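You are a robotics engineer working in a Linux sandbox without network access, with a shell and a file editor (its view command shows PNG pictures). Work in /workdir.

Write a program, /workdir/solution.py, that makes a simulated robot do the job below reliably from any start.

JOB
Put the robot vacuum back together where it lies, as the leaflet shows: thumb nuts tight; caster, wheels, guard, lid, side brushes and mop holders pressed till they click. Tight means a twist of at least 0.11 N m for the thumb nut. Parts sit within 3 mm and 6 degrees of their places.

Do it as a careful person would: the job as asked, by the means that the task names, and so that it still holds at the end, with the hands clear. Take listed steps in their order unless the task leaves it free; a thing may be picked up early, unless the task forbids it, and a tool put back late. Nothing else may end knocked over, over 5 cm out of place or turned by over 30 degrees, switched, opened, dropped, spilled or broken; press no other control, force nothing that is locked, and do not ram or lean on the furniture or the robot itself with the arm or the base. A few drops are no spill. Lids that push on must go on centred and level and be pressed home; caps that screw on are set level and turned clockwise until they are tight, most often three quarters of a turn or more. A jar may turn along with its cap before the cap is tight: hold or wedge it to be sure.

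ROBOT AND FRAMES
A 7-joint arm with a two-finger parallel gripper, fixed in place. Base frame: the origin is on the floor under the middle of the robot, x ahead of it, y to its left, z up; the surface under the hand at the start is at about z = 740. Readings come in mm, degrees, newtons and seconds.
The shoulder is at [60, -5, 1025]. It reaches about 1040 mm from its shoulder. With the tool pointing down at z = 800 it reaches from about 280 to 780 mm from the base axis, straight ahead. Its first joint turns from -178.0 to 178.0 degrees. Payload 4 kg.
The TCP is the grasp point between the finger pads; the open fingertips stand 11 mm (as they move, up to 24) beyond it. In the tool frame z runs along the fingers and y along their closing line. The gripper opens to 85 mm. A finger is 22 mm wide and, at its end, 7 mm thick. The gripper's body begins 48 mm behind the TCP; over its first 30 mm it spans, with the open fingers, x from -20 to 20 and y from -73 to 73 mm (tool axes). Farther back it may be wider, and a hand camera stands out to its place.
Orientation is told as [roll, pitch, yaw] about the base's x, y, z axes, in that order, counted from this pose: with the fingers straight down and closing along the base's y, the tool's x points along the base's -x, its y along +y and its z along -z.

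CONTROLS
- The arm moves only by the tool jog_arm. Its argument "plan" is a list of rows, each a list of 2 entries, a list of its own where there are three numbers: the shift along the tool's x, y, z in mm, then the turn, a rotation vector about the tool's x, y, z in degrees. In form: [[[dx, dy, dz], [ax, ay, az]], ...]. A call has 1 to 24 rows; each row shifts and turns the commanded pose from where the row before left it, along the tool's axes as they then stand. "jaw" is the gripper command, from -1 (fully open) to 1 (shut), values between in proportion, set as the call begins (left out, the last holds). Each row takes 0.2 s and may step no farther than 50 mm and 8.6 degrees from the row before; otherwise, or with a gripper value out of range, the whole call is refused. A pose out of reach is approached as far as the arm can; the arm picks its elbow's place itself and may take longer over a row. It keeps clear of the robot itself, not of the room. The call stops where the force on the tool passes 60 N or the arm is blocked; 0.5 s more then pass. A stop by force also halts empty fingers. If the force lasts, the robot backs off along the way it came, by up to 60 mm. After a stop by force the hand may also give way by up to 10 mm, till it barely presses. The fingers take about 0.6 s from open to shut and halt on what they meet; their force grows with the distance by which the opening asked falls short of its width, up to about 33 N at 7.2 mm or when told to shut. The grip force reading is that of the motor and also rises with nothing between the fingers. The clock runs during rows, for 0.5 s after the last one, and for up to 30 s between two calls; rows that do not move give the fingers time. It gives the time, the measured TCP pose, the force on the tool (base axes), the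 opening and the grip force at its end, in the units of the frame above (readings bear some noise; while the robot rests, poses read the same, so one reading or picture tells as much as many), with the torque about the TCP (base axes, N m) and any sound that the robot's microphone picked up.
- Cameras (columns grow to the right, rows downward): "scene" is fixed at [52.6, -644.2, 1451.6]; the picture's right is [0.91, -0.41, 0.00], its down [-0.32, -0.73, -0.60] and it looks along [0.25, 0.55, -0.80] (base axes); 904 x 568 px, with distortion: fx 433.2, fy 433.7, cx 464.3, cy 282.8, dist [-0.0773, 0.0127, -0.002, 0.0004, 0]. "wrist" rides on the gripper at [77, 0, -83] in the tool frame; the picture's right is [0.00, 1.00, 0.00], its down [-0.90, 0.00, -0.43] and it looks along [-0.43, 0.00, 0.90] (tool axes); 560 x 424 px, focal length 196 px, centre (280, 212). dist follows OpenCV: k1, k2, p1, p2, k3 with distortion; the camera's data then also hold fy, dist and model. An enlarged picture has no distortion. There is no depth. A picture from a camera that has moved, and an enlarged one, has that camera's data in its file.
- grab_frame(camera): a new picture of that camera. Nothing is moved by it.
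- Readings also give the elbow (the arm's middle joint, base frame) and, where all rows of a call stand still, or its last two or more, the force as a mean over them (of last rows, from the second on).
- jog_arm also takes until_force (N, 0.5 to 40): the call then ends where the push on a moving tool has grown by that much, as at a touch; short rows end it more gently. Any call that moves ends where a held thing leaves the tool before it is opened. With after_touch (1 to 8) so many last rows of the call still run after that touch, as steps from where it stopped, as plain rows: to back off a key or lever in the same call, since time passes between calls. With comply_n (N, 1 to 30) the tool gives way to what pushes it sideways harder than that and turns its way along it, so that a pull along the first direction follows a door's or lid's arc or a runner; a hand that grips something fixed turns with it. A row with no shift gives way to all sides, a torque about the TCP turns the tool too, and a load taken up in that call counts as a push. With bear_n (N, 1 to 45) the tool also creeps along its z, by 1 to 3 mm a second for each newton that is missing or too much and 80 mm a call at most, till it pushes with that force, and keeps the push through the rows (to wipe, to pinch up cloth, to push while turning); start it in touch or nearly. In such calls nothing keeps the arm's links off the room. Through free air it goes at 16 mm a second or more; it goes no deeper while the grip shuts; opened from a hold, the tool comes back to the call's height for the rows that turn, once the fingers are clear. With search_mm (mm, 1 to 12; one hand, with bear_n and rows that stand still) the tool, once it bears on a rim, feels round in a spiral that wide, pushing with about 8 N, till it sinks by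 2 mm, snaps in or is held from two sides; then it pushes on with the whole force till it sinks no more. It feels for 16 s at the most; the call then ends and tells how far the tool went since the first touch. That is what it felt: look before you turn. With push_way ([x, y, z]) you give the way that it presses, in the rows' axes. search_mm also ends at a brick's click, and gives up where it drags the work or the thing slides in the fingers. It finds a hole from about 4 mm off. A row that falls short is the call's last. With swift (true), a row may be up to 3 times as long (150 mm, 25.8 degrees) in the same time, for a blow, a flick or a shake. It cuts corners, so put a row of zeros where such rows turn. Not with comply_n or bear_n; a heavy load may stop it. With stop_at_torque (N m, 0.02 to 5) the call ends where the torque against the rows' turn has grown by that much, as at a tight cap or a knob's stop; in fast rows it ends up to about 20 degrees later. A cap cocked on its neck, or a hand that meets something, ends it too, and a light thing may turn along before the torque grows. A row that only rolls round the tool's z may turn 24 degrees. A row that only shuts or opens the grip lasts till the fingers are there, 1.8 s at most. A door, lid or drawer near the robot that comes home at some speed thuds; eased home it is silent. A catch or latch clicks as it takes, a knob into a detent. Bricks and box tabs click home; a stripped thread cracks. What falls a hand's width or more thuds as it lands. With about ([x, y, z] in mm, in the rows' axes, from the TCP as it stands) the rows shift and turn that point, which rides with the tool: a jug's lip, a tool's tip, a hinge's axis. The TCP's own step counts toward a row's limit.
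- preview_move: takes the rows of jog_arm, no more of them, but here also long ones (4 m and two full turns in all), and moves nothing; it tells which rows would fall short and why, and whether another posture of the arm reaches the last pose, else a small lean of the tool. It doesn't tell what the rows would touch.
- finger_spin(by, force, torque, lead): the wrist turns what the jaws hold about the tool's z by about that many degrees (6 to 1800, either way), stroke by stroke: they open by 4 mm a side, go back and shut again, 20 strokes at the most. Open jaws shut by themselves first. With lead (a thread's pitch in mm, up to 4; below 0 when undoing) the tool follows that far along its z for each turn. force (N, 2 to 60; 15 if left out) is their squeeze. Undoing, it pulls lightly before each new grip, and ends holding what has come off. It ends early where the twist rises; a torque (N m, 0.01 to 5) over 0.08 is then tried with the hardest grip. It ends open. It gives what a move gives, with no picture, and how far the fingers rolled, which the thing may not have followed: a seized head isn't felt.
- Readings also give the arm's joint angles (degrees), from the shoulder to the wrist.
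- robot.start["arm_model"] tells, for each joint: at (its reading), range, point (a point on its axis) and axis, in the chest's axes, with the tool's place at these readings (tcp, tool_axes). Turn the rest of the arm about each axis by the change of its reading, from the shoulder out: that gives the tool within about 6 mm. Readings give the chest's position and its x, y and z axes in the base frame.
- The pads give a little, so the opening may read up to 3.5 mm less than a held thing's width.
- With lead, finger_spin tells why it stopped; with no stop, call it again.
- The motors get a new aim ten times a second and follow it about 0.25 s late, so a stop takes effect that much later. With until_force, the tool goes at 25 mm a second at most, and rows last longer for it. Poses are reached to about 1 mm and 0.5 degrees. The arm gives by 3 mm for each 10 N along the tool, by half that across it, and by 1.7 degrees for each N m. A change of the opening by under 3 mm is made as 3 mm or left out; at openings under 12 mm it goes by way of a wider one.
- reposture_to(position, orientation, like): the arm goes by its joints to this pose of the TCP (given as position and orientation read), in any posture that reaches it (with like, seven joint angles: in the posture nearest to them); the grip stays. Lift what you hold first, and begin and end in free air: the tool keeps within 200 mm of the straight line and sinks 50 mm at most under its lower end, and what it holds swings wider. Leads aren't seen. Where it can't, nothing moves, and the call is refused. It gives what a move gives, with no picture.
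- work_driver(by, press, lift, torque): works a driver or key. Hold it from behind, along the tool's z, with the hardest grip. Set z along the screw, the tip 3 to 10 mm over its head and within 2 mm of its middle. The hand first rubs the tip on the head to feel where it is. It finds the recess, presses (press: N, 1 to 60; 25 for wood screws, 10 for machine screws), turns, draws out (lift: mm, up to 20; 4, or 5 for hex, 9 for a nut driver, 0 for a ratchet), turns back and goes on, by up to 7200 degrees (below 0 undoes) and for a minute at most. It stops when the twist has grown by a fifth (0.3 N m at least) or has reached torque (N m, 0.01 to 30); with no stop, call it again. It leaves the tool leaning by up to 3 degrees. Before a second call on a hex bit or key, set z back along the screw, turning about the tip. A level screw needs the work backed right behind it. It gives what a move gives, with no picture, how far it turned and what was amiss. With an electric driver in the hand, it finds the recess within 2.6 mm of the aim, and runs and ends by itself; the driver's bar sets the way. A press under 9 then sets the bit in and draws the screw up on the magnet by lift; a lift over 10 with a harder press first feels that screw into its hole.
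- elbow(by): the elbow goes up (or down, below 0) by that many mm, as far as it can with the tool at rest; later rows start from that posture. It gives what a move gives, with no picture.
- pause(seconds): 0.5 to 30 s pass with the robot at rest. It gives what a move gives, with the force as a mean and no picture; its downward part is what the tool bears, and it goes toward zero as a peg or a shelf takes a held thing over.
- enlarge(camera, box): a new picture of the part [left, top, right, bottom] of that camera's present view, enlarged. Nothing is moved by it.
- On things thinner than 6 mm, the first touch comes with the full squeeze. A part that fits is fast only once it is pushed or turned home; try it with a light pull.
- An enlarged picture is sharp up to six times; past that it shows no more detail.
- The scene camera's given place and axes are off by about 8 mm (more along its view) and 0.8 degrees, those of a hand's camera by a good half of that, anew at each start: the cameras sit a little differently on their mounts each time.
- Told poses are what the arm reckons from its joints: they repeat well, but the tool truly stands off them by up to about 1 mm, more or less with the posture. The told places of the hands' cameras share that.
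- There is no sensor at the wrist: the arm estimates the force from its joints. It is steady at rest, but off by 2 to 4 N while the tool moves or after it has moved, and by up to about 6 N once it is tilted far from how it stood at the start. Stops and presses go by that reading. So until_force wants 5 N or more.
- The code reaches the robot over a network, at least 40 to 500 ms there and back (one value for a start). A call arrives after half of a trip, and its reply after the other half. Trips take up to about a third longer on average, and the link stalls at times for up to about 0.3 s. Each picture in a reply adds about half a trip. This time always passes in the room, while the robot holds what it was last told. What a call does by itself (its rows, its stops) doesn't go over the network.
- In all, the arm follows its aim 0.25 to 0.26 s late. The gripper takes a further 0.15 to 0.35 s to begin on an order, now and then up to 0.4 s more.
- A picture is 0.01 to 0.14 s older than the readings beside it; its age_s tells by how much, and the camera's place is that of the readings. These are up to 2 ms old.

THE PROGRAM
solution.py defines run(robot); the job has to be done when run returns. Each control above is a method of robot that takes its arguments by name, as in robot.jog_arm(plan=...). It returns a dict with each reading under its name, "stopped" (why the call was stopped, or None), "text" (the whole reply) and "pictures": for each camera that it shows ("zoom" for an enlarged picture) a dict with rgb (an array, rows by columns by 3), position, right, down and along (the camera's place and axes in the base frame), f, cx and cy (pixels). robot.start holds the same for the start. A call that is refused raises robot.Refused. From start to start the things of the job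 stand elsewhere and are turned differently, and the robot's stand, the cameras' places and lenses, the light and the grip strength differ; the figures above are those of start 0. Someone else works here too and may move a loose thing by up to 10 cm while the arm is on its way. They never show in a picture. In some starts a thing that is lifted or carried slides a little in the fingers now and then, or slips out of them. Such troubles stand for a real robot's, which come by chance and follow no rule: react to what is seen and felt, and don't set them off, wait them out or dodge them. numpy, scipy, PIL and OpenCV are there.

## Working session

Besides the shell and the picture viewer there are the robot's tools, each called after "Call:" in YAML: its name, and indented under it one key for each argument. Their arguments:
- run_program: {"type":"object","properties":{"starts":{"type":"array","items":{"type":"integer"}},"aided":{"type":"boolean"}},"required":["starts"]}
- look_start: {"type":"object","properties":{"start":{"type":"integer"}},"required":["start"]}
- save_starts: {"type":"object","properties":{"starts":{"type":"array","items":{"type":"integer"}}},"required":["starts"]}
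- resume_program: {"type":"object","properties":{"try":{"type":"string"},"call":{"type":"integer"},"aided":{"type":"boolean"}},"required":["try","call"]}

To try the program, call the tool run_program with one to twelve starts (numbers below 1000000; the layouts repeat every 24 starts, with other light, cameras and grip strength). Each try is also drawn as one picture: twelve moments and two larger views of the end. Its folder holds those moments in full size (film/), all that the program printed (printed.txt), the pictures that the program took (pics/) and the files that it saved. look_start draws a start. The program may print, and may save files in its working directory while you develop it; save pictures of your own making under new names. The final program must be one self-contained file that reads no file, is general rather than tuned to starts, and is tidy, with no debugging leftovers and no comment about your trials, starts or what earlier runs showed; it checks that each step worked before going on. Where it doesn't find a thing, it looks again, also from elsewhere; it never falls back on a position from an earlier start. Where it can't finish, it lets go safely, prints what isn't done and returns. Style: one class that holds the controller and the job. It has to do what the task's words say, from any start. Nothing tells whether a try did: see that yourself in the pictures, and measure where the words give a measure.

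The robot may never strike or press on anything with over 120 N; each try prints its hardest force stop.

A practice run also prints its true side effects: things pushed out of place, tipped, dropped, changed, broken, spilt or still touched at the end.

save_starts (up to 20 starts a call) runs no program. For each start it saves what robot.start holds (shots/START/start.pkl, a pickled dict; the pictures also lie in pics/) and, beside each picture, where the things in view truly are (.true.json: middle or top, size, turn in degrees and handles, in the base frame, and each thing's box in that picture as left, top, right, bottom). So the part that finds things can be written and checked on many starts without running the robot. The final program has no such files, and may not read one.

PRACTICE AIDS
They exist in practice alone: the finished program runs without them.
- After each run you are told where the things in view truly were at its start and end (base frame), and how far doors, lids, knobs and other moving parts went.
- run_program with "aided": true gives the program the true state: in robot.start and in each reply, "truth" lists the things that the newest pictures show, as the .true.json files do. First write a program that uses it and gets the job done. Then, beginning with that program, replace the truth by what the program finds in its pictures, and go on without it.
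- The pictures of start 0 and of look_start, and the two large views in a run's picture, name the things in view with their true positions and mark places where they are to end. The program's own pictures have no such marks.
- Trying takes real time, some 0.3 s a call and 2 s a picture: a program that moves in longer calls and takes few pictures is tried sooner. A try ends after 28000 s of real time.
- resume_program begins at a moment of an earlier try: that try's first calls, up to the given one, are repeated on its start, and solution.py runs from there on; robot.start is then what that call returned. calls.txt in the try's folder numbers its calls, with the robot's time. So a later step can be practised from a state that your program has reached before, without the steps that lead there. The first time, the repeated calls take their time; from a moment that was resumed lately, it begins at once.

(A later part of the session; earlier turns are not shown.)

```bash
cd /workdir/dev; cat p4_plan.py; sed -n 1,330p p5_job.py
```

```text
from p3_sight import *  #DEV


# ---------------------------------------------------------------- grasps

PAD_INSET = 6.0
SLACK = 12.0


def grasps_of(sort):
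    """The tool poses, in a part's frame, that take it by one of its grips.

    tilt is the fingers' lean about their closing line. skew is a twist that the part loses as they close.
    """
    found = []
    for hold in sort.grips:
        for yaw in range(0, 360, 15) if hold.yaw is None else (hold.yaw, hold.yaw + 180):
            for tilt in range(-135, 136, 15):
                axes = pointing(yaw - 90, tilt)
                sine, cosine = np.sin(np.radians(tilt)), np.cos(np.radians(tilt))
                corner = -np.sign(sine) * min(5.0, 10 * abs(sine), 10 * abs(cosine))
                drop = PAD_INSET * cosine + (11 - abs(corner)) * abs(sine)
                point = np.r_[hold.point[:2], max(hold.point[2], hold.floor + drop)]
                local = hold.frame @ pose(point - axes @ (corner, 0, fingertip(hold.width) - PAD_INSET), axes)
                ways = releases(sort.model, local[:3, :3])
                found += [Record(local=local, width=hold.width, tilt=tilt, skew=skew, ways=ways,
                                 opening=min(OPEN, hold.width + SLACK + 1.1 * abs(skew)),
                                 seats=hold.seats and skew == 0 and abs(tilt) <= (0 if sort.fastening == THREAD else 15),
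                                 cost=0.02 * hold.width + abs(skew) + 3 * (not hold.seats))
                          for skew in ((0,) if hold.yaw is None or hold.width > 62 else (0, 12, -12, 24, -24))]
    return found


def faces_of(solid):
    """The pairs of faces that the pads can pinch: a frame with y across them, and the half sizes in that frame."""
    if solid.round:
        radius, _, half = solid.half
        faces = [(turn(UP, yaw), (2, radius, half)) for yaw in range(0, 180, 15)]
        faces.append((ALONG_Y, (0.8 * radius, half, 0.8 * radius)))
    else:
        faces = [(np.roll(EYE, k, 1), np.roll(solid.half, k)) for k in range(3)]
    return [(solid.frame @ pose(rotation=axes), half) for axes, half in faces if 5 < half[1] < 39 and min(half) > 1.4]


def spare_grasps(sort):
    """Tool poses, in a part's frame, that pinch it anywhere and from any side."""
    found = []
    faces = [face for solid in sort.model.solids for face in faces_of(solid)]
    for (frame, half), angle, side in product(faces, range(0, 360, 15), (0, 180)):
        axes, width = turn(EYE[1], angle) @ turn(UP, side), 2 * half[1]
        frame = frame @ pose(rotation=axes)
        face = np.array(list(product(spread(2 * half[0]), [0], spread(2 * half[2])))) * half @ axes
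        centre, ways = apply(inverse(frame), sort.model.centre), releases(sort.model, frame[:3, :3])
        offsets = (face[:, 0].max() + 7) * np.array((0, 0.3, -0.3, 0.8, -0.8) if face[:, 0].max() > 25 else (0, 0.8, -0.8))
        for offset, depth in product(offsets, (3, 7, 12, 20)):
            covered = face[np.abs(face[:, 0] - offset) < 9.5]
            tip = covered[:, 2].min() + depth
            lever = norm((covered[covered[:, 2] < tip].mean(0) - centre) * (1, 0, 1))
            found.append(Record(local=frame @ flat(offset, 0, tip - fingertip(width)), width=width, skew=0, ways=ways,
                                tilt=angle, #DEV
                                opening=min(OPEN, width + SLACK), seats=False,
                                cost=4 + 0.02 * width + 0.3 * (lever + min(abs(offset), 8)) + 40 / depth))
    return found


def comes_to_rest(model, hang):
    """The rotation that a part takes when it is let go on a level surface: upright or unchanged. Else None."""
    points = (model.hull - model.centre) @ hang.T

    def heights(axis, degrees):
        angles = np.radians(degrees)
        return -(np.outer(np.sin(angles), np.cross(axis, points)[:, 2]) + np.outer(np.cos(angles), points[:, 2])).min(1)

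    axis, tilt = unit(np.cross(hang[:, 2], UP)), np.degrees(np.arccos(np.clip(hang[2, 2], -1, 1)))
    if tilt < 1 or tilt < 65 and (np.diff(heights(axis, np.linspace(-8, tilt, 30))) < 0).all():
        return turn(axis, tilt) @ hang
    rocked = np.array([heights(turn(UP, yaw)[0], (0, 6)) for yaw in range(0, 360, 45)])
    return hang if (rocked[:, 1] > rocked[:, 0] - 0.2).all() else None


def releases(model, axes):
    """The ways to set a part down that the tool holds at these axes: how it hangs, how it comes to rest, the effort."""
    ways = []
    for lean, roll in [*product(range(-75, 76, 15), [0]), *product([0], (-45, -30, -15, 15, 30, 45))]:
        hang = pointing(0, lean) @ turn(EYE[0], roll) @ axes.T
        rest = comes_to_rest(model, hang)
        if rest is not None:
            fall = norm(rotvec(rest @ hang.T))
            ways.append(Record(hang=hang, rest=rest, fall=fall, effort=0.3 * abs(lean) + 0.5 * abs(roll) + 0.4 * fall))
    return ways


def taking(grasp, frame):
    """The tool pose at which a grasp closes on a part."""
    tool = frame @ grasp.local
    pad = apply(tool, (0, 0, fingertip(grasp.width) - PAD_INSET))
    return flat(*pad, grasp.skew) @ pose(-pad) @ tool


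def backed(tool, distance):
    return shifted(tool, -distance * tool[:3, 2])


def lean_of(tool):
    return np.degrees(np.arccos(np.clip(-tool[2, 2], -1, 1)))


def faces_down(tool):
    """Whether the fingers point more or less down, with their closing line more level than upright."""
    return tool[2, 2] < -0.24 and abs(tool[2, 1]) < 0.72


def overhead(tool):
    """The pose from which the hand comes in to work at a tool pose."""
    return shifted(backed(tool, 45), 30 * UP)


def strain(arm, tool):
    """How awkward it is to work at a tool pose; infinite where it or the poses over it are out of reach."""
    if not (reachable(arm, tool) and reachable(arm, shifted(tool, 45 * UP), 1) and reachable(arm, overhead(tool), 1)):
        return np.inf
    roll, _, spin = np.abs(posture(arm, tool)[4:])
    return 0.3 * lean_of(tool) + 0.02 * spin + 0.03 * roll + 6 * max(-tool[2, 0], 0) + 9 * abs(tool[2, 1])


def alike(tool, other):
    """Whether two tool poses put the fingers in much the same places."""
    return norm(tool[:3, 3] - other[:3, 3]) < 15 and abs(tool[:3, 1] @ other[:3, 1]) > 0.97


def hand_gap(things, floor, tools, opening):
    """The least distance between the hand, at any of these poses, and the things or the level floor."""
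    balls = hand_balls(opening)
    points, radii = np.vstack([apply(tool, balls[:, :3]) for tool in tools]), np.tile(balls[:, 3], len(tools))
    near_tips = radii < 10
    return min((clearance(things, points) - radii).min(), (points[:, 2] - radii - floor + 6 * near_tips).min())


def lowest_tip(tool, grasp):
    """How far down the fingertips get while they close."""
    tips = [(x, side * (opening / 2 + 7), fingertip(opening))
            for opening in (grasp.width, grasp.opening) for x in (-11, 11) for side in BOTH]
    return apply(tool, tips)[:, 2].min()


def as_held(sort, grasp, opening):
    """A part's model in the fingers: a soft block is as narrow as their opening."""
    if not sort.soft:
        return sort.model
    block = sort.model.solids[0]
    size = np.where(np.abs(grasp.local[:3, 1]) > 0.9, opening, 2 * block.half)
    return shape([box(size, block.half[2] - size[2] / 2, block.colour, bevel=block.bevel)])


def seat_poses(sort, vacuum, place):
    """All poses in which a part sits at this place of the vacuum."""
    step = sort.period or 15
    return [vacuum @ flat(*place, sort.level, sort.yaw + yaw) for yaw in range(0, 360, step)]
from p4_plan import *  #DEV
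from tracer import trace  #DEV


# ---------------------------------------------------------------- the job

SQUEEZE = 9.0
TWIST = 0.21
PITCH = 1.0


class Assembler:
    """Drives the arm, keeps track of what lies where, and does the leaflet's steps one by one."""

    def __init__(self, robot):
        self.robot, self.state = robot, robot.start
        self.arm = arm_sizes(robot.start)
        self.aim = self.tool
        self.lens, self.balance, self.bias = np.eye(4), 1 / DECK_TINT, np.zeros(3)
        self.camera = make_view(robot.start["pictures"]["wrist"], self.lens, self.balance, self.bias)
        self.mount = inverse(self.tool) @ self.camera.told
        self.table = 740.0
        self.vacuum = self.outline = self.held = self.astray = None
        self.fixtures, self.loose, self.seated, self.mishaps, self.deck_views = [], [], [], [], []
        self.clicked = self.pressed = False
        self.grasps = {}

    # ------------------------------------------------------------ state

    @property
    def tool(self):
        told = Rotation.from_euler("xyz", self.state["orientation"], degrees=True).as_matrix()
        return pose(self.state["position"], told @ np.diag([-1.0, 1.0, -1.0]))

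    @property
    def opening(self):
        return float(np.clip(self.state["grip_width"], 0, OPEN))

    @property
    def halted(self):
        """Whether the last call was stopped or fell short."""
        return bool(self.state["stopped"]) or any(key.startswith("out of reach") for key in self.state)

    def fitted(self):
        return [(part.kind.model, self.vacuum @ part.seat) for part in self.seated]

    def forget(self, part):
        self.loose = [other for other in self.loose if other is not part]

    def things(self, but=None):
        """All that is known to stand in the room, as (shape, pose)."""
        if self.vacuum is None:
            return []
        return [(VACUUM, self.vacuum), *self.fixtures, *self.fitted(),
                *[(part.kind.model, part.frame) for part in self.loose if part is not but]]

    # ------------------------------------------------------------ moving

    def take_in(self, reply):
        """Notes a reply's readings and sounds, and whether the held part is still in the fingers."""
        self.state = reply
        trace("reply", self)  #DEV
        self.clicked |= any(word in str(reply.get("heard")) for word in ("snap", "click"))
        if self.halted:
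            self.aim = self.tool
        if self.held and (self.opening < self.held.width - 5 or reply["finger_force"] < 0.25 * self.held.force):
            self.held, self.astray = None, self.tool[:3, 3]
            raise RuntimeError("it slipped out of the fingers")

    def send(self, poses, opening=None, **options):
        """Runs through the tool poses; returns whether nothing stopped the arm."""
        if opening is not None:
            options["jaw"] = float(np.clip(1 - 2 * opening / OPEN, -1, 1))
        poses = [step for start, goal in zip([self.aim, *poses], poses) for step in straight(start, goal)]
        for first in range(0, len(poses), 24):
            rows = []
            for goal in poses[first:first + 24]:
                step, self.aim = inverse(self.aim) @ goal, goal
                rows.append([step[:3, 3].round(4).tolist(), rotvec(step[:3, :3]).round(4).tolist()])
            self.take_in(self.robot.jog_arm(plan=rows, **options))
            if self.halted:
                return False
        return True

    def glide(self, poses, opening=None):
        """Runs through poses in free air, and brings the reckoned aim closer to the measured pose."""
        if not self.send(poses, opening):
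            raise RuntimeError("the arm was stopped on its way")
        error = difference(self.tool, self.aim)
        self.aim = nudged(self.aim, error * (0.6 if norm(error) < 2.5 else 1.0))

    def settle(self, goal, opening=None):
        """Goes to a near pose in free air, and once more if it ends far from it."""
        self.glide([goal, goal], opening)
        if norm(difference(goal, self.tool)) > 0.9:
            self.glide([goal, goal])

    def touch(self, goal, force, stride=1.5):
        """Creeps toward the goal; returns whether something was met on the way, and then leaves off pressing."""
        if self.send(straight(self.aim, goal, stride), until_force=force):
            if norm(difference(self.tool, self.aim)[:3]) < 3:
                return False
            self.send([self.tool] * 2)
        return True

    def set_fingers(self, opening):
        self.send([self.aim] * 4, opening)

    def gap_along(self, tools):
        """The least distance of the hand and what it holds from anything known."""
        things = self.things()
        gap = hand_gap(things, self.table, tools, self.opening)
        if self.held:
            points = np.vstack([apply(tool @ self.held.local, self.held.model.hull) for tool in tools])
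            gap = min(gap, clearance(things, points).min(), points[:, 2].min() - self.table)
        return gap

    def raised(self, tool, height, radius):
        """The pose lifted to that height over the table and drawn in to that radius, or as the reach demands."""
        numbers = around_shoulder(self.arm, tool)
        numbers[1] = min(numbers[1], radius)
        numbers[2] = max(numbers[2], self.table + height - self.arm.shoulder[2])
        for inward in (0, 15, -15, 30, -30, 60, -60, 100, -100, -150):
            trial = from_shoulder(self.arm, numbers - inward * np.eye(6)[1])
            if reachable(self.arm, trial, 12):
                return trial
        return from_shoulder(self.arm, numbers)

    def travel(self, goal, opening=None):
        """Goes to a pose in free air, on the lowest way round the shoulder that clears everything."""
        best = None
        for height, radius in ((130, 1e3), (170, 1e3), (170, 600), (230, 1e3), (230, 500), (340, 500)):
            first, last = self.raised(self.aim, height, radius), self.raised(goal, height, radius)
            middle = swing(self.arm, first, last)
            awkward = not all(reachable(self.arm, tool) for tool in middle)
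            merit = min(self.gap_along([first, *middle]), 18) - 9 * awkward
            if best is None or merit > best[0]:
                best = merit, [first, *middle]
            if merit >= 18:
                break
        path = best[1]
        while path:
            piece, path = (path, []) if len(path) < 16 else (path[:12], path[12:])
            self.glide(piece, opening)
            if abs(self.state["joint angles"][2]) > 22 and reachable(self.arm, self.aim):
                self.unwind(self.aim)
        self.glide([goal, goal])

    def unwind(self, goal):
        """Goes to a pose in free air by the joints, into the posture with the elbow up."""
        angles = Rotation.from_matrix(goal[:3, :3] @ np.diag([-1.0, 1.0, -1.0])).as_euler("xyz", degrees=True)
        reply = self.robot.reposture_to(position=goal[:3, 3].tolist(), orientation=angles.tolist(),
                                        like=posture(self.arm, goal).tolist())
        self.aim = goal
        self.take_in(reply)

    # ------------------------------------------------------------ looking

    def picture(self, point=None, size=None):
        """A wrist picture that shows about size mm round point, or all that the camera sees."""
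        half = np.array(self.camera.rgb.shape[1::-1]) / 2
        centre, zoom = half, 1.0
        if point is not None:
            local = apply(inverse(self.tool @ self.mount @ self.lens), point)
            zoom = np.clip(2 * half[1] * local[2] / (self.camera.f * size), 1, 6)
            centre = np.clip(half + self.camera.f * local[:2] / local[2], half / zoom, 2 * half - half / zoom)
        edges = np.r_[centre - half / zoom, centre + half / zoom].round().astype(int).tolist()
        zoomed = self.robot.enlarge(camera="wrist", box=edges)["pictures"]["zoom"]
        view = make_view(zoomed, self.lens, self.balance, self.bias)
        view.tool = view.told @ inverse(self.mount)
        view.hand = [(hand_shape(self.opening), view.tool)]
        return view

    def viewpoint(self, point, distance, twist=0.0, side=0.0, front=0.0):
        """A free pose in which the camera sees point from about that far.

        As far as the reach allows, it looks from side degrees to the right and front degrees in front of straight above.
        """
        bearing = heading(point - self.arm.shoulder)
        radial, tangent, _ = turn(UP, bearing).T
        choices = product(range(-40, 65, 5), (0, 60, 120, 240, 400), (1, 0.5, 0) if side else (1,))
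        for slant, farther, share in sorted(choices, key=lambda way: abs(way[0] - front) + way[1] / 4 - 50 * way[2]):
            lean = turn(radial, side * share) @ turn(tangent, -slant)
            axes = lean @ pointing(bearing + twist, 10.5)
            tool = pose(point + (distance + farther) * lean[:, 2] - axes @ self.mount[:3, 3], axes)
            if (reachable(self.arm, tool, 14) and tool[2, 3] > self.table + 120
                    and around_shoulder(self.arm, tool)[1] > 260 and abs(wrap(heading(tool[:3, 3]) - bearing)) < 90
                    and hand_gap(self.things(), self.table, [tool], OPEN) > 25):
                return tool
        raise RuntimeError("there is no place to look from")

    def look_at(self, point, distance, size, twist=0.0, side=0.0, front=0.0):
        self.travel(self.viewpoint(point, distance, twist, side, front), OPEN)
        return self.picture(point, size)

    def lookout(self, bearing, lean):
        """A pose high over everything that stands on the table."""
        return from_shoulder(self.arm, np.r_[bearing, 450 + 5 * lean, 100 + lean, 0, -lean, 0])

    def find_vacuum(self):
        for bearing in (0, -45, 45, -90, 90):
            self.unwind(self.lookout(bearing, 5))
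            view = self.picture()
            seeds = [self.arm.shoulder + turn(UP, bearing) @ (430, side, 0) for side in (-300, 0, 300)]
            frames = [flat(*seed[:2], self.table + DECK_HEIGHT, yaw) for seed in seeds for yaw in range(0, 360, 15)]
            frame, _, share = best_overlap(sketch(view, frames[24][:3, 3], 5), VACUUM, frames, 180, 15)
            if share > 0.3:
                view = self.look_at(frame[:3, 3], 380, 400)
                frame, support = fit_vacuum(view, [nudged(frame, (0, 0, rise, 0, 0, yaw))
                                                   for rise in (0, 14, -14) for yaw in (0, 6, -6)], 80)
                trace("note", "vacuum", share, support)  #DEV
                if support > 0.6:
                    return flat(*frame[:3, 3], heading(frame[:3, 0])), view
        raise RuntimeError("the vacuum is not to be seen")

    def calibrate(self):
        """Finds the vacuum, and learns from it the camera's tint and its true place on the hand."""
        frame, view = self.find_vacuum()
        plain = [(x, y, 0) for x in (-55, 55) for y in (-100, -75, 75, 100)]
        tint = np.median(sample(view, view.smooth, apply(frame, plain)), axis=0)
        self.balance = tint.mean() / tint * DECK_TINT
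        views, tools = [view], [self.tool]
        for twist in (60, 120, 90, 0, -60, -120, -90):
            views.append(self.look_at(frame[:3, 3], 260 if twist % 60 == 0 else 320, 340, twist))
            tools.append(self.tool)
        self.mount, self.bias = mounting(views, tools)
        trace("note", "mount", self.mount[:3, 3], self.bias)  #DEV
        for view in views:
            view.frame = view.told = shifted(view.told, -self.bias)
        self.lens, self.vacuum = calibrate(views, frame, None)
        self.table = self.vacuum[2, 3] - DECK_HEIGHT
        trace("note", "lens", difference(self.lens, np.eye(4)), self.vacuum[:3, 3])  #DEV
        spot = apply(self.vacuum, (-60, 62, 0))
        tool = pose(spot + fingertip(0) * UP, pointing(heading(spot - self.arm.shoulder)))
        self.travel(shifted(tool, 16 * UP), 0)
        if not self.touch(shifted(tool, -16 * UP), 8):
            raise RuntimeError("the deck is not where it is seen")
        self.lens, self.vacuum = calibrate(views, frame, self.tool[2, 3] - fingertip(0))
        self.table = self.vacuum[2, 3] - DECK_HEIGHT
        trace("note", "lens", difference(self.lens, np.eye(4)), self.vacuum[:3, 3])  #DEV

    def map_room(self):
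        """Finds the table's edges, the leaflet and the wall behind it."""
        bearing = heading(self.vacuum[:3, 3] - self.arm.shoulder)
        views = []
        for side, lean in ((-55, 0), (-45, 32), (0, 32), (0, 0), (45, 32), (55, 0)):
            self.travel(self.lookout(bearing + side, lean), OPEN)
            views.append(self.picture())
        self.outline = table_outline(views, self.vacuum)
        frames = [flat(*self.vacuum[:2, 3], self.table, bearing + side) @ flat(260, 0, 0, yaw - side)
                  for side in (-40, 0, 40) for yaw in range(-48, 49, 12)]
        coarse = sketch(views[2], frames[13][:3, 3], 9, self.things())
        frame = best_overlap(coarse, LEAFLET, frames, 170, 12)[0]
        frame, _, share = best_overlap(coarse, LEAFLET, [frame], 80, 12)
        frame, support = fit(views[1:5], LEAFLET, frame, (20, 20, 0.1, 0.01, 0.01, 5), self.things(), (25, 15, 8, 4, 2))
        trace("note", "leaflet", frame[:3, 3], heading(frame[:3, 0]), share, support, self.outline.ravel())  #DEV
        if share > 0.3:
            self.fixtures.append((LEAFLET, frame))
        sides = [(start + end) / 2 for start, end in zip(self.outline, np.roll(self.outline, 1, 0))]
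        outward = unit(np.array(sides) - self.outline.mean(0))
        back = (outward @ frame[:2, 0]).argmax()
        self.fixtures.append((WALL, flat(*sides[back], self.table, heading(outward[back]))))

    def table_sketch(self, view, cell=2.0):
        """A sketch of what lies on the table and is not known yet."""
        centre = on_plane(view, np.array(view.rgb.shape[1::-1]) / 2, self.table)[0]
        coarse = sketch(view, centre, cell, self.things())
        within = inside(self.outline, on_plane(coarse, coarse.pixels, self.table))
        coarse.classes.flat[within < np.where(np.isin(coarse.classes.ravel(), (DARK, LIGHT)), 4, -40)] = MIXED
        return coarse

    def notice(self, view):
        """Brings the list of loose parts up to date with a picture of the table."""
        for part in list(self.loose):
            model = part.kind.model
            if in_picture(view, project(view, apply(part.frame, model.hull))).mean() > 0.9:
                others = self.things(part)
                frame, area, share = overlap(sketch(view, part.frame[:3, 3], 2, others), model, part.frame, 8)
                frame, support = fit_lying(view, part.kind, frame, others)
                if share + support > 1.25:
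                    part.frame, part.trust = frame, share + support
                elif share + support < 1.0 and not hidden(view, model, part.frame, others):
                    trace("note", "forget", part.kind.name, share, support)  #DEV
                    self.forget(part)
        coarse = self.table_sketch(view)
        for colour in (SKY, BLUE, GREEN, RED, PURPLE, TEAL, DARK, YELLOW, LIGHT):
            for middle in patches(coarse, colour):
                point = on_plane(coarse, middle, self.table + 10)[0]
                if clearance(self.things(), point[None])[0] > 5:
                    part = recognise(view, coarse, colour, point - 10 * UP, self.things())
                    if part:
                        self.loose.append(part)
                        blank_out(coarse, [(part.kind.model, part.frame)])
        trace("view", self, view)  #DEV

    def tiles(self):
        """Points of the table from whose pictures all of it is seen."""
        corner, sides = self.outline[0], sorted(self.outline[[1, 3]] - self.outline[0], key=norm)
        columns, rows = [int(np.ceil(norm(side) / 280)) for side in sides]
        points = [corner + sides[0] * (column + 0.5) / columns + sides[1] * (row + 0.5) / rows
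                  for row in range(rows) for column in range(columns)[::-1 if row % 2 else 1]]
        return [np.r_[point, self.table] for point in points if norm(point - self.arm.shoulder[:2]) < 1120]

    def survey(self, twist=0.0, wanted=None):
        """Looks over the table piece by piece, until a part of the wanted kind is seen."""
        for point in self.tiles():
            self.notice(self.look_at(point, 420, 470, twist))
            if any(part.kind is wanted for part in self.loose):
                return

    def watch_deck(self):
        """Looks at the vacuum from two sides; the pictures will show what falls on it. Finds it anew if it has moved."""
        self.deck_views = []
        for side in (-16, 16):
            view = self.look_at(self.vacuum[:3, 3], 320, 460, 0, side)
            self.deck_views.append(view)
        support = fit([view], VACUUM, self.vacuum, (1.5, 1.5, 0.5, 0.02, 0.02, 0.5), self.fitted())[1]
        trace("note", "deck", support)  #DEV
        if support < 0.5:
            frame, better = fit_vacuum(view, [self.vacuum @ flat(0, 0, 0, yaw) for yaw in range(-30, 31, 5)], 130)
            if better > support:
                self.vacuum = flat(*frame[:2, 3], self.vacuum[2, 3], heading(frame[:3, 0]))

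    def close_views(self, sort, point):
        size = 2 * sort.model.radius + 90
        return [self.look_at(point, 240, size, twist, side) for twist, side in ((0, -26), (0, 0), (0, 26))]

    def identify(self, views, sketches, sort, point):
        """Notes and returns the part of this kind that the views show near point, unless it is known already."""
        things = self.things()
```

```bash
cd /workdir/dev; sed -n 331,620p p5_job.py
```

```text
        trace("anyhow", self, views, sketches, sort, point)  #DEV
        seats = [self.vacuum @ flat(*place, sort.level, sort.yaw) for place in sort.seats if sort.period != 120]
        part = recognise_anyhow(views, sketches, sort, point, things, self.table, seats)
        if not part or any(model is sort.model and norm(apply(frame, model.middle) - apply(part.frame, model.middle)) < 8
                           for model, frame in things):
            return None
        self.loose.append(part)
        trace("note", "found", sort.name, part.frame[:3, 3], part.frame[2, :3], part.trust)  #DEV
        trace("view", self, views[1])  #DEV
        return part

    def search_deck(self, sort):
        """The part of this kind that has come to lie on or against the vacuum since watch_deck, or None."""
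        cell, sketches, middles = max(sort.model.radius / 20, 1.4), [], []
        for earlier in self.deck_views:
            self.travel(earlier.tool, OPEN)
            view = self.picture(self.vacuum[:3, 3], 460)
            keep_newcomer(view, earlier, sort, self.vacuum[2, 3])
            trace("classes", self, view)  #DEV
            coarse = sketch(view, self.vacuum[:3, 3], cell, [(part.kind.model, part.frame) for part in self.loose])
            sketches.append(coarse)
            middles.append(clusters(coarse, sort)[:3])
        for pixels in product(*middles):
            point = meeting(sketches, pixels)
            miss = max(norm(project(coarse, point) - pixel) * coarse.cell for coarse, pixel in zip(sketches, pixels))
            x, y, z = apply(inverse(self.vacuum), point)
            trace("note", "on deck?", x, y, z, miss)  #DEV
            if miss < 0.3 * sort.model.radius + 4 and np.hypot(x, y) < 190 and -70 < z < 70:
                part = self.identify(self.close_views(sort, point), sketches, sort, point)
                if part:
                    return part
        return None

    def search_table(self, sort, centres):
        """A part of this kind that lies on the table near one of these points in whatever pose, or None."""
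        tried = []
        for centre in centres:
            coarse = self.table_sketch(self.look_at(np.r_[centre[:2], self.table], 400, 450))
            for pixel in patches(coarse, sort.colour):
                point = on_plane(coarse, pixel, self.table + 15)[0]
                if all(norm(point - other) > 25 for other in tried):
                    tried.append(point)
                    trace("note", "on table?", point)  #DEV
                    views = self.close_views(sort, point)
                    sketches = [self.table_sketch(view, max(sort.model.radius / 20, 1.0)) for view in views[::2]]
                    part = self.identify(views, sketches, sort, point)
                    if part:
                        return part
        return None

    def search(self, sort, site):
        """Looks for a part that may lie anywhere and anyhow, and was last known near site."""
        self.loose = [part for part in self.loose
                      if part.kind is not sort or norm((part.frame[:3, 3] - site)[:2]) > 40]
        tiles = sorted(self.tiles(), key=lambda point: norm(point - site))
        return self.search_deck(sort) or self.search_table(sort, [site, *tiles])

    # ------------------------------------------------------------ planning

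    def fits(self, tool, grasp, things, margin):
        """Whether the hand has room to open and close at a tool pose, and on its way there."""
        return (lowest_tip(tool, grasp) > self.table + 0.3
                and hand_gap(things, self.table, [tool, backed(tool, 22), backed(tool, 50)], grasp.opening) > margin
                and hand_gap(things, self.table, [tool], grasp.width) > min(margin, 1) - 3)

    def can_take(self, part, frame, grasp, rules):
        tool = taking(grasp, frame)
        return (not any(alike(tool, other) for other in rules.shunned)
                and self.fits(tool, grasp, self.things(part), rules.margin)
                and self.fits(frame @ grasp.local, grasp, [(part.kind.model, frame)], 0.3))

    def free_spots(self, part):
        """Bare places on the table within easy reach, the roomiest first."""
        steps = np.arange(-700.0, 701, 20)
        points = np.array([(x, y, self.table + 8) for x in steps for y in steps]) + self.arm.shoulder * (1, 1, 0)
        radius = np.linalg.norm(points[:, :2] - self.arm.shoulder[:2], axis=1)
        chosen = (radius > 330) & (radius < 640) & (inside(self.outline, points) > 110)
        chosen &= np.linalg.norm(points[:, :2] - self.vacuum[:2, 3], axis=1) < 560
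        points, radius = points[chosen], radius[chosen]
        room = clearance(self.things(part), points, 120.0)
        merit = room - 0.08 * np.abs(radius - 490) - 0.02 * np.linalg.norm(points - part.frame[:3, 3], axis=1)
        spots, taken = [], [frame[:2, 3] for frame in (part.frame, *self.mishaps)]
        for index in np.argsort(-merit):
            if room[index] > 30 and all(norm(points[index, :2] - other) > 70 for other in taken):
                spots.append(points[index] - 8 * UP)
                taken.append(points[index, :2])
            if len(spots) == 4:
                break
        return spots

    def picks(self, frame, grasps):
        """The grasps within reach of a part that lies at frame, each with its cost."""
        picks = [(grasp.cost + strain(self.arm, taking(grasp, frame)), grasp) for grasp in grasps
                 if faces_down(frame @ grasp.local) and lowest_tip(frame @ grasp.local, grasp) > self.table + 0.3]
        return [pick for pick in picks if pick[0] < np.inf]

    def last_move(self, part, frame, place, rules):
        """The best grasp of a part that lies at frame by which it goes straight into its seat, or None."""
        sort, things = part.kind, self.things(part)
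        picks = sorted(self.picks(frame, [grasp for grasp in rules.grasps if grasp.seats]), key=lambda pick: pick[0])
        picks = islice((pick for pick in picks if self.can_take(part, frame, pick[1], rules)), 10)
        options = [(cost + strain(self.arm, goal @ grasp.local), grasp, goal)
                   for cost, grasp in picks for goal in seat_poses(sort, self.vacuum, place)]
        for cost, grasp, goal in sorted(options, key=lambda option: option[0]):
            if cost < np.inf and self.fits(shifted(goal, (sort.entry - sort.level) * UP) @ grasp.local, grasp, things, 1.0):
                return Record(grasp=grasp, goal=goal, final=True)
        return None

    def next_move(self, part, frame, place, stops, rules):
        """The best grasp of a part that lies at frame, and where to take it so that it gets home with that many stops.

        With three stops nothing is planned ahead: the part is just set down as nearly upright as can be.
        """
        if stops == 0:
            return self.last_move(part, frame, place, rules)
        sort, things, spots, able = part.kind, self.things(part), self.free_spots(part), {}
        ways = [(cost + way.effort - (60 * way.rest[2, 2] if stops == 3 else 0), grasp, way)
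                for cost, grasp in self.picks(frame, rules.grasps) for way in grasp.ways
                if way.fall <= rules.fall and (stops > 1 or way.rest[2, 2] > 0.99)
                and (not grasp.skew or way.hang[2] @ frame[2, :3] > 0.99)]
        options = []
        for cost, grasp, way in sorted(ways, key=lambda way: way[0]):
            tool = resting(sort.model, way.hang, np.zeros(3)) @ grasp.local
            drop = max(0.5 - lowest_tip(tool, grasp), rules.margin + 3.01 - hand_gap([], 0, [tool], grasp.opening), 0)
            if drop > rules.drop:
                continue
            if id(grasp) not in able:
                able[id(grasp)] = self.can_take(part, frame, grasp, rules)
            for (rank, spot), yaw in product(enumerate(spots), range(0, 360, 20)) if able[id(grasp)] else ():
                goal = resting(sort.model, turn(UP, yaw) @ way.hang, spot + drop * UP)
                options.append((cost + 2 * drop + rank + strain(self.arm, goal @ grasp.local), grasp, goal,
                                resting(sort.model, turn(UP, yaw) @ way.rest, spot)))
            if len(options) > 1000:
                break
        dead_ends = []
        for cost, grasp, goal, rest in sorted(options, key=lambda option: option[0]):
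            if cost == np.inf or len(dead_ends) > 24:
                break
            if (not any(np.allclose(rest, other, atol=0.1) for other in dead_ends)
                    and self.fits(goal @ grasp.local, grasp, things, rules.margin + 3)
                    and clearance(things, np.vstack([apply(lie, sort.model.hull) for lie in (goal, rest)])).min() > 12):
                if stops == 3 or self.next_move(part, rest, place, stops - 1, rules):
                    return Record(grasp=grasp, goal=goal, rest=rest, final=False)
                dead_ends.append(rest)
        return None

    def plan(self, part, place, thorough=True):
        """The next move of a part toward its place, or None.

        The usual grips come before spare ones, and a grasp that has failed is used only when there is no other.
        """
        name = part.kind.name
        for shunned, spare in product([self.mishaps, []][not self.mishaps:], (False, True)[:1 + thorough]):
            if (name, spare) not in self.grasps:
                self.grasps[name, spare] = grasps_of(part.kind) + (spare_grasps(part.kind) if spare else [])
            for margin, stops in product((4.0, 1.0), range(3 + spare)):
                rules = Record(grasps=self.grasps[name, spare], shunned=shunned, margin=margin, fall=90 if spare else 2, drop=9 * spare)
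                move = self.next_move(part, part.frame, place, stops, rules)
                if move:
                    return move
        return None

    def plan_shove(self, part):
        """The first and last tool pose of a level push with the shut fingers that leaves a part most room, or None."""
        things, model = self.things(part), part.kind.model
        points, centre = apply(part.frame, model.hull), apply(part.frame, model.centre)
        room, options = clearance(things, points).min(), []
        for yaw, length in product(range(0, 360, 15), (30, 70)):
            way = turn(UP, yaw)[:, 0]
            rooms = [clearance(things, points + share * length * way).min() for share in (0.25, 0.5, 0.75, 1)]
            if min(rooms) < min(room, 0) - 2 or inside(self.outline, points + length * way).min() < 20:
                continue
            behind = centre + (((points - centre) @ way).min() - 16) * way
            for side, lean, sink in product(range(0, 360, 30), (0, 20, 40), (0.8, 0)):
                axes = pointing(side, lean)
                tips = behind - sink * max(centre[2] - points[:, 2].min() - 6, 0) * UP
                first = pose(tips - fingertip(0) * axes[:, 2], axes)
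                last = shifted(first, (length + 10) * way)
                cost = strain(self.arm, first) + strain(self.arm, last) - min(rooms[-1], 40) - 8 * sink
                options.append((cost + 30 * any(alike(first, other) for other in self.mishaps), first, last))
        for cost, first, last in sorted(options, key=lambda option: option[0]):
            entry = [first, backed(first, 22), backed(first, 45)]
            if (cost < np.inf and first[2, 3] + fingertip(0) * first[2, 2] - 11 * abs(first[2, 0]) > self.table + 1.5
                    and hand_gap([(model, part.frame)], self.table, entry, 0) > 1
                    and hand_gap(things, self.table, entry + straight(first, last, 15), 0) > 1):
                return first, last
        return None

    # ------------------------------------------------------------ handling

    def locate(self, sort, place):
        """A loose part of this kind, just seen; searches where one has gone astray or none is known."""
        site, self.astray, searches = self.astray, None, [0, 70, -70]
        part = site is not None and self.search(sort, site)
        if part:
            return part
        for _ in range(12):
            parts = sorted((part for part in self.loose if part.kind is sort), key=lambda part: -part.trust)
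            part = next((part for part in parts if part is parts[-1] or self.plan(part, place, False)), None)
            if part is None:
                if not searches:
                    break
                self.survey(searches.pop(0), sort)
                continue
            middle = apply(part.frame, sort.model.middle)
            self.notice(self.look_at(middle, 280, 340))
            self.forget(part)
            view = self.picture(middle, 2 * sort.model.radius + 70)
            coarse = sketch(view, middle, 1.2, self.things())
            part = recognise(view, coarse, sort.colour, np.r_[middle[:2], self.table], self.things())
            if part:
                self.loose.append(part)
                trace("note", "located", part.kind.name, part.frame[:3, 3], part.frame[2, 2], part.trust)  #DEV
                trace("view", self, view)  #DEV
            part = part or self.search_table(sort, [middle])
            if part and part.kind is sort:
                return part
        part = site is None and self.search(sort, self.vacuum[:3, 3])
        if not part:
            raise RuntimeError("it is not to be seen")
        return part

    def tell_ends(self, nut):
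        """Looks at the end of a thumb nut that is easier to see, and puts right which end of its pose is the top."""
        model, middle = nut.kind.model, apply(nut.frame, nut.kind.model.middle)
        bearing = turn(UP, heading(middle - self.arm.shoulder))
        frame = max(nut.frame, turned_over(model, nut.frame), key=lambda frame: frame[:3, 2] @ bearing @ (-0.5, 0, 1))
        away, left, _ = frame[:3, 2] @ bearing
        view = self.look_at(middle, 240, 90, 0, -45 * left, -45 * away)
        frame = fit([view], model, frame, (1.5, 1.5, 1.5, 0.5, 0.5, 0.5), self.things(nut), (1.5, 0.8, 0.5))[0]
        if knurled(view, frame) != (frame[:3, 2] @ nut.frame[:3, 2] > 0):
            nut.frame = turned_over(model, nut.frame)
        trace("ribs", self, view, frame, nut)  #DEV

    def approach(self, part, grasp):
        """Brings the open hand close to a part, and returns the tool pose that takes it as seen from there."""
        sort, planned = part.kind, taking(grasp, part.frame)
        self.travel(overhead(planned), OPEN)
        view = self.picture(apply(part.frame, sort.model.middle), 2 * sort.model.radius + 60)
        part.frame, support = fit_lying(view, sort, part.frame, self.things(part))
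        trace("view", self, view)  #DEV
        tool = taking(grasp, part.frame)
        trace("note", "approach", difference(tool, planned), support)  #DEV
        if support < 0.45 or norm(difference(tool, planned)) > 10:
            raise RuntimeError("it no longer lies where it was seen")
        return tool

    def take(self, part, grasp):
        """Closes the fingers on a part and lifts it; returns False where it is fast in the vacuum."""
        self.astray = part.frame[:3, 3]
        self.mishaps.append(taking(grasp, part.frame))
        tool = self.approach(part, grasp)
        self.glide([backed(tool, 40), backed(tool, 32), backed(tool, 28), backed(tool, 26)], grasp.opening)
        if self.touch(tool, 10, 4) or (inverse(self.tool) @ tool)[2, 3] > 2:
            raise RuntimeError("the fingers met something")
        self.set_fingers(max(grasp.width - SQUEEZE, 0))
        force, miss = self.state["finger_force"], (inverse(self.tool) @ tool)[:3, 3]
        trace("note", "gripped", part.kind.name, grasp.width, self.opening, force, miss)  #DEV
        if force < 0.7 or not (-SQUEEZE - 2 if part.kind.soft else -4.5) < self.opening - grasp.width < 3.5:
            self.set_fingers(grasp.opening)
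            raise RuntimeError("the fingers did not close on it")
        self.held = Record(kind=part.kind, model=as_held(part.kind, grasp, self.opening), width=self.opening, force=force,
                           local=shifted(inverse(grasp.local), miss * (1, 0, 1)))
        self.forget(part)
        if norm(part.frame[:2, 3] - self.vacuum[:2, 3]) < 170 and self.touch(shifted(self.aim, 12 * UP), 12):
            return False
        self.astray, self.clicked, self.pressed = None, False, False
        self.mishaps.pop()
        self.glide([shifted(self.aim, height * UP) for height in (5, 15, 45)])
        self.look_at_hold()
        return True

    def look_at_hold(self):
        """Measures how the part sits in the fingers."""
        held = self.held
        view = self.picture(apply(self.tool @ held.local, held.model.middle), 2 * held.model.radius + 30)
        frame, support = fit_held(view, held)
        local = inverse(view.tool) @ frame
        trace("note", "hold", difference(local, held.local), support)  #DEV
        held.local = local
        trace("view", self, view)  #DEV

    def look_at_seat(self, seat):
        """Measures the vacuum from this very posture; returns the seat, moved along with a fitted part that holds it."""
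        view = self.picture(apply(self.vacuum, np.r_[seat[:2, 3], 0]), 240)
        held = [(self.held.model, view.tool @ self.held.local)]
        frame, support = fit([view], VACUUM, self.vacuum, (1.5, 1.5, 0.5, 0.02, 0.02, 0.5), self.fitted() + held)
        trace("note", "vacuum", difference(frame, self.vacuum), support)  #DEV
        if support < 0.5:
            raise RuntimeError("the vacuum is not where it was")
```

```bash
cd /workdir/dev; sed -n 621,880p p5_job.py
```

```text
        self.vacuum = flat(*frame[:3, 3], heading(frame[:3, 0]))
        trace("view", self, view)  #DEV
        for host in self.seated:
            if host.kind.name == "dust cassette" and norm(host.seat[:2, 3] - seat[:2, 3]) < 3:
                known = self.vacuum @ host.seat
                frame, support = fit([view], host.kind.model, known, (0.4, 0.4, 0.1, 0.05, 0.05, 0.4), held, (1.2, 0.7, 0.5))
                trace("note", "host", difference(frame, known), support)  #DEV
                return nudged(self.vacuum @ seat, difference(frame, known) * (1, 1, 0, 0, 0, 1))
        return self.vacuum @ seat

    def let_go(self):
        """Opens the fingers a little and draws them back."""
        width, self.held = self.held.width, None
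        self.set_fingers(min(width + 10, OPEN))
        self.back_off()

    def back_off(self):
        self.send([backed(self.aim, 8), backed(self.aim, 30), *[shifted(backed(self.aim, 35), 15 * UP)] * 2])
        self.aim = self.tool

    def recover(self):
        """Backs off after a trouble, and goes to a plain posture if a joint has run to its end."""
        wound_up = any(key.startswith("out of reach") for key in self.state)
        self.back_off()
        if wound_up:
            self.send([shifted(self.aim, 80 * UP)])
            self.unwind(self.lookout(around_shoulder(self.arm, self.aim)[0], 0))

    def set_down(self, goal, rest):
        """Stands the held part on the table at goal, from where it comes to rest."""
        sort = self.held.kind
        self.travel(self.raised(shifted(goal, 45 * UP) @ inverse(self.held.local), 130, 1e3))
        self.look_at_hold()
        tool = goal @ inverse(self.held.local)
        if not self.touch(shifted(tool, 45 * UP), 10, 5) and not self.touch(shifted(tool, 12 * UP), 10, 5):
            self.touch(shifted(tool, -5 * UP), 6)
        trace("note", "set down", self.tool[2, 3] - tool[2, 3])  #DEV
        if self.tool[2, 3] > tool[2, 3] + 8:
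            self.mishaps.append(goal)
            raise RuntimeError("something is in the way on the table")
        self.let_go()
        self.loose.append(Record(kind=sort, frame=rest, trust=3.0))
        usual = goal[2, 2] > 0.99 or 90 in sort.rolls and abs(goal[2, 1]) > 0.99
        if not usual or not np.allclose(goal, rest, atol=0.1):
            self.astray = rest[:3, 3]

    def shove(self, part):
        """Pushes a part that cannot be gripped toward freer ground."""
        path = self.plan_shove(part)
        if path is None:
            raise RuntimeError("the hand cannot get at it")
        self.astray = part.frame[:3, 3]
        self.mishaps.append(path[0])
        self.travel(overhead(path[0]), 0)
        self.glide([backed(path[0], 45)])
        if not self.touch(path[0], 8, 4):
            self.touch(path[1], 10, 3)
            self.glide([nudged(self.aim, 0.06 * difference(*path))])
        self.back_off()

    def held_level(self):
        return (inverse(self.vacuum) @ self.tool @ self.held.local)[2, 3]

    def align(self, seat):
        """Brings the held part just over its seat; returns the tool pose that would have it seated."""
        sort, tool = self.held.kind, self.vacuum @ seat @ inverse(self.held.local)
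        rise = sort.entry - sort.level
        if norm(difference(shifted(tool, rise * UP), self.aim)) > 30:
            self.travel(shifted(tool, (rise + 30) * UP))
        for height in (10, 3):
            self.look_at_hold()
            tool = self.look_at_seat(seat) @ inverse(self.held.local)
            if lean_of(tool) > 28 or not reachable(self.arm, tool, slack=5):
                raise RuntimeError("it has turned too far in the fingers")
            self.settle(shifted(tool, (rise + height) * UP))
        return tool

    def insert(self, seat, feel):
        """Lowers the held part into its seat, as far as the fingers can go with it; returns whether it went in."""
        sort, tool = self.held.kind, self.align(seat)
        tips = apply(inverse(self.held.local), [(x, 0, fingertip(self.opening)) for x in (-11, 11)])
        lowest = max(sort.level - 12, min(sort.entry, 0) + 1 - tips[:, 2].min())
        deep = max(sort.entry - (2.3 if sort.fastening == THREAD else 4), sort.level + 1.8, lowest + 1)

        def went_in():
            trace("note", "lowered", self.held_level(), deep, lowest, self.clicked)  #DEV
            return self.clicked or self.held_level() < deep

        self.touch(shifted(tool, (lowest - sort.level) * UP), 8)
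        if not went_in() and sort.fastening == CLICK:
            self.touch(shifted(self.aim, -16 * UP), 20)
        elif self.held_level() < deep:
            return True
        if not went_in() and feel and sort.entry >= 0:
            self.send([self.aim] * 3, bear_n=6 if sort.soft else 12, search_mm=3)
            self.aim = self.tool
            trace("note", "searched", self.held_level(), self.state.get("the tool went since the first touch"), (self.state["stopped"] or "")[18:60])  #DEV
            self.touch(shifted(self.aim, -10 * UP if self.held_level() > lowest + 1 else -UP), 8)
        if went_in() or self.touch(shifted(self.aim, (sort.entry + 14 - self.held_level()) * UP), 12, 3):
            return True
        self.aim = self.tool
        return False

    def tighten(self, part):
        """Runs the nut between the fingers down its stud; returns whether it came tight."""
        self.held, stud, start = None, (self.vacuum @ part.seat)[:3, 3], self.aim
        for degrees in (360, *[720] * 6):
            self.take_in(self.robot.finger_spin(by=degrees, force=20, torque=TWIST, lead=PITCH))
            self.aim, reason = self.tool, self.state["stopped"] or ""
            trace("note", "spun", self.tool[:3, 3] - stud - fingertip(22) * UP, lean_of(self.tool), self.state.get("fingers rolled"), reason)  #DEV
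            if reason:
                break
            self.settle(pose(stud + (fingertip(22) + 4) * UP, pointing(heading(self.tool[:3, 0]))))
        self.back_off()
        self.glide([shifted(self.aim, 25 * UP)])
        self.unwind(pose(self.aim[:3, 3], start[:3, :3]))
        return "twist" in reason

    def push_home(self, part, side):
        """Presses on a part with the fingertips; returns whether it then stands as high as it should."""
        sort = part.kind
        tool = pose(apply(self.vacuum @ part.seat, (0, 0, sort.top + fingertip(sort.straddle))), pointing(side))
        above = shifted(tool, (sort.entry - sort.level + 14) * UP)
        if norm(difference(above, self.aim)[3:]) > 30 or norm(difference(above, self.aim)[:2]) > 45:
            self.travel(shifted(above, 10 * UP))
        self.glide([above] * 4, sort.straddle)
        self.touch(shifted(tool, -32 * UP), 36 if sort.fastening == CLICK else 6 if sort.soft else 12, 2.5)
        proud = self.tool[2, 3] - tool[2, 3]
        trace("note", "pushed", proud, self.clicked)  #DEV
        self.send([above, above])
        self.aim = self.tool
        allowed = 2.5 if sort.fastening == CLICK else 1.4
        return -allowed - sort.give < proud < allowed

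    def press(self, part, side):
        """Pushes a part home, and counts it as fitted once it is at its height and, where it should, has clicked."""
        self.pressed, self.astray = True, (self.vacuum @ part.seat)[:3, 3]
        if not any(self.push_home(part, side) and (self.clicked or not part.kind.fastening) for _ in range(3)):
            raise RuntimeError("it does not go home")
        self.seated.append(part)
        self.astray = None

    def fasten(self, part):
        """Lets go of the part in its seat, or runs it down its thread, and makes sure that it is home."""
        side = heading(self.tool[:3, 0])
        if part.kind.fastening == THREAD:
            self.clicked = self.tighten(part)
        else:
            self.let_go()
        self.press(part, side)

    def seat_under(self, part, place):
        """A loose part as a fitted one, if it already lies in its seat; else None."""
        sort = part.kind
        for goal in seat_poses(sort, self.vacuum, place):
            miss = difference(part.frame, goal)
            if norm(miss[:2]) < 3 and miss[2] < sort.entry - sort.level and norm(miss[3:]) < 10:
                return Record(kind=sort, seat=inverse(self.vacuum) @ goal)
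        return None

    def advance(self, sort, place):
        """Finds a part of this kind and brings it one move nearer to its place; returns whether it is then fitted."""
        part = self.locate(sort, place)
        if sort.fastening == THREAD:
            self.tell_ends(part)
        fitted = self.seat_under(part, place)
        if fitted and not self.pressed and sort.fastening != THREAD:
            self.forget(part)
            self.press(fitted, heading(part.frame[:3, 0] * np.sign(part.frame[:2, 0] @ part.frame[:2, 3])))
            return True
        move = self.plan(part, place)
        trace("note", "move", sort.name, *(("final", move.final, "tilt", move.grasp.tilt, "skew", move.grasp.skew) if move else ("SHOVE",)))  #DEV
        if move is None:
            self.shove(part)
            return False
        if not self.take(part, move.grasp):
            if not fitted:
                self.let_go()
                raise RuntimeError("it is stuck")
            self.clicked = True
        elif move.final:
            fitted = Record(kind=sort, seat=inverse(self.vacuum) @ move.goal)
            if not any(self.insert(fitted.seat, feel) for feel in (False, True, True)):
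                raise RuntimeError("it does not go into its seat")
        else:
            self.set_down(move.goal, move.rest)
            return False
        self.fasten(fitted)
        return True

    def put_aside(self):
        """Stands the held part on a free spot of the table, the same way up as it hangs."""
        held = self.held
        axes = (self.tool @ held.local)[:3, :3]
        up = np.round(axes[2] / np.abs(axes[2]).max() * 0.51)
        lying = Rotation.align_vectors([UP], [up])[0].as_matrix()
        part, things = Record(kind=held.kind, frame=self.tool @ held.local), self.things()
        goals = [resting(held.kind.model, turn(UP, yaw) @ lying, spot)
                 for spot in self.free_spots(part) for yaw in range(0, 360, 20)]
        for goal in sorted(goals, key=lambda goal: strain(self.arm, goal @ inverse(held.local))):
            if (hand_gap(things, self.table, [goal @ inverse(held.local)], self.opening + 10) > 2
                    and clearance(things, apply(goal, held.kind.model.hull)).min() > 12):
                return self.set_down(goal, goal)
        raise RuntimeError("there is no room to set it down")

    def fit_part(self, sort, place):
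        """One step of the leaflet, begun afresh whenever something goes wrong."""
        troubles, self.mishaps, self.clicked, self.pressed = [], [], False, False
        self.watch_deck()
        for _ in range(30):
            try:
                if self.held:
                    self.put_aside()
                if self.advance(sort, place):
                    return
            except (RuntimeError, self.robot.Refused) as trouble:
                trace("note", "TROUBLE", sort.name, trouble)  #DEV
                troubles.append(str(trouble))
                self.recover()
                if troubles.count(troubles[-1]) > (0 if "to be seen" in troubles[-1] else 9 if "slip" in troubles[-1] else 3):
                    break
        raise RuntimeError(troubles[-1] if troubles else "it cannot be brought into a grip for its seat")

    def withdraw(self):
        """Sets down what is still held, and takes the open hand up out of the way."""
        try:
            if self.held:
                self.put_aside()
        except (RuntimeError, self.robot.Refused) as trouble:
            print(f"While setting a part aside: {trouble}.")
        try:
            if self.held:
                self.touch(shifted(self.aim, (self.table - self.aim[2, 3]) * UP), 6, 5)
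                self.let_go()
            self.travel(self.lookout(around_shoulder(self.arm, self.aim)[0], 0), OPEN)
        except (RuntimeError, self.robot.Refused) as trouble:
            print(f"While taking the hand away: {trouble}.")

    def work(self):
        """Does the leaflet's steps in their order; none is begun before the one ahead of it is done."""
        steps, doing = [(sort, place) for sort in KINDS for place in sort.seats], "looking round"
        try:
            self.calibrate()
            self.map_room()
            self.survey()
            while steps:
                doing = f"fitting the {steps[0][0].name}"
                self.fit_part(*steps[0])
                steps.pop(0)
            print("The vacuum is assembled.")
        except (RuntimeError, self.robot.Refused) as trouble:
            print(f"Stopped while {doing}: {trouble}. Not fitted: {', '.join(sort.name for sort, _ in steps)}.")
        self.withdraw()


def run(robot):
    Assembler(robot).work()
```

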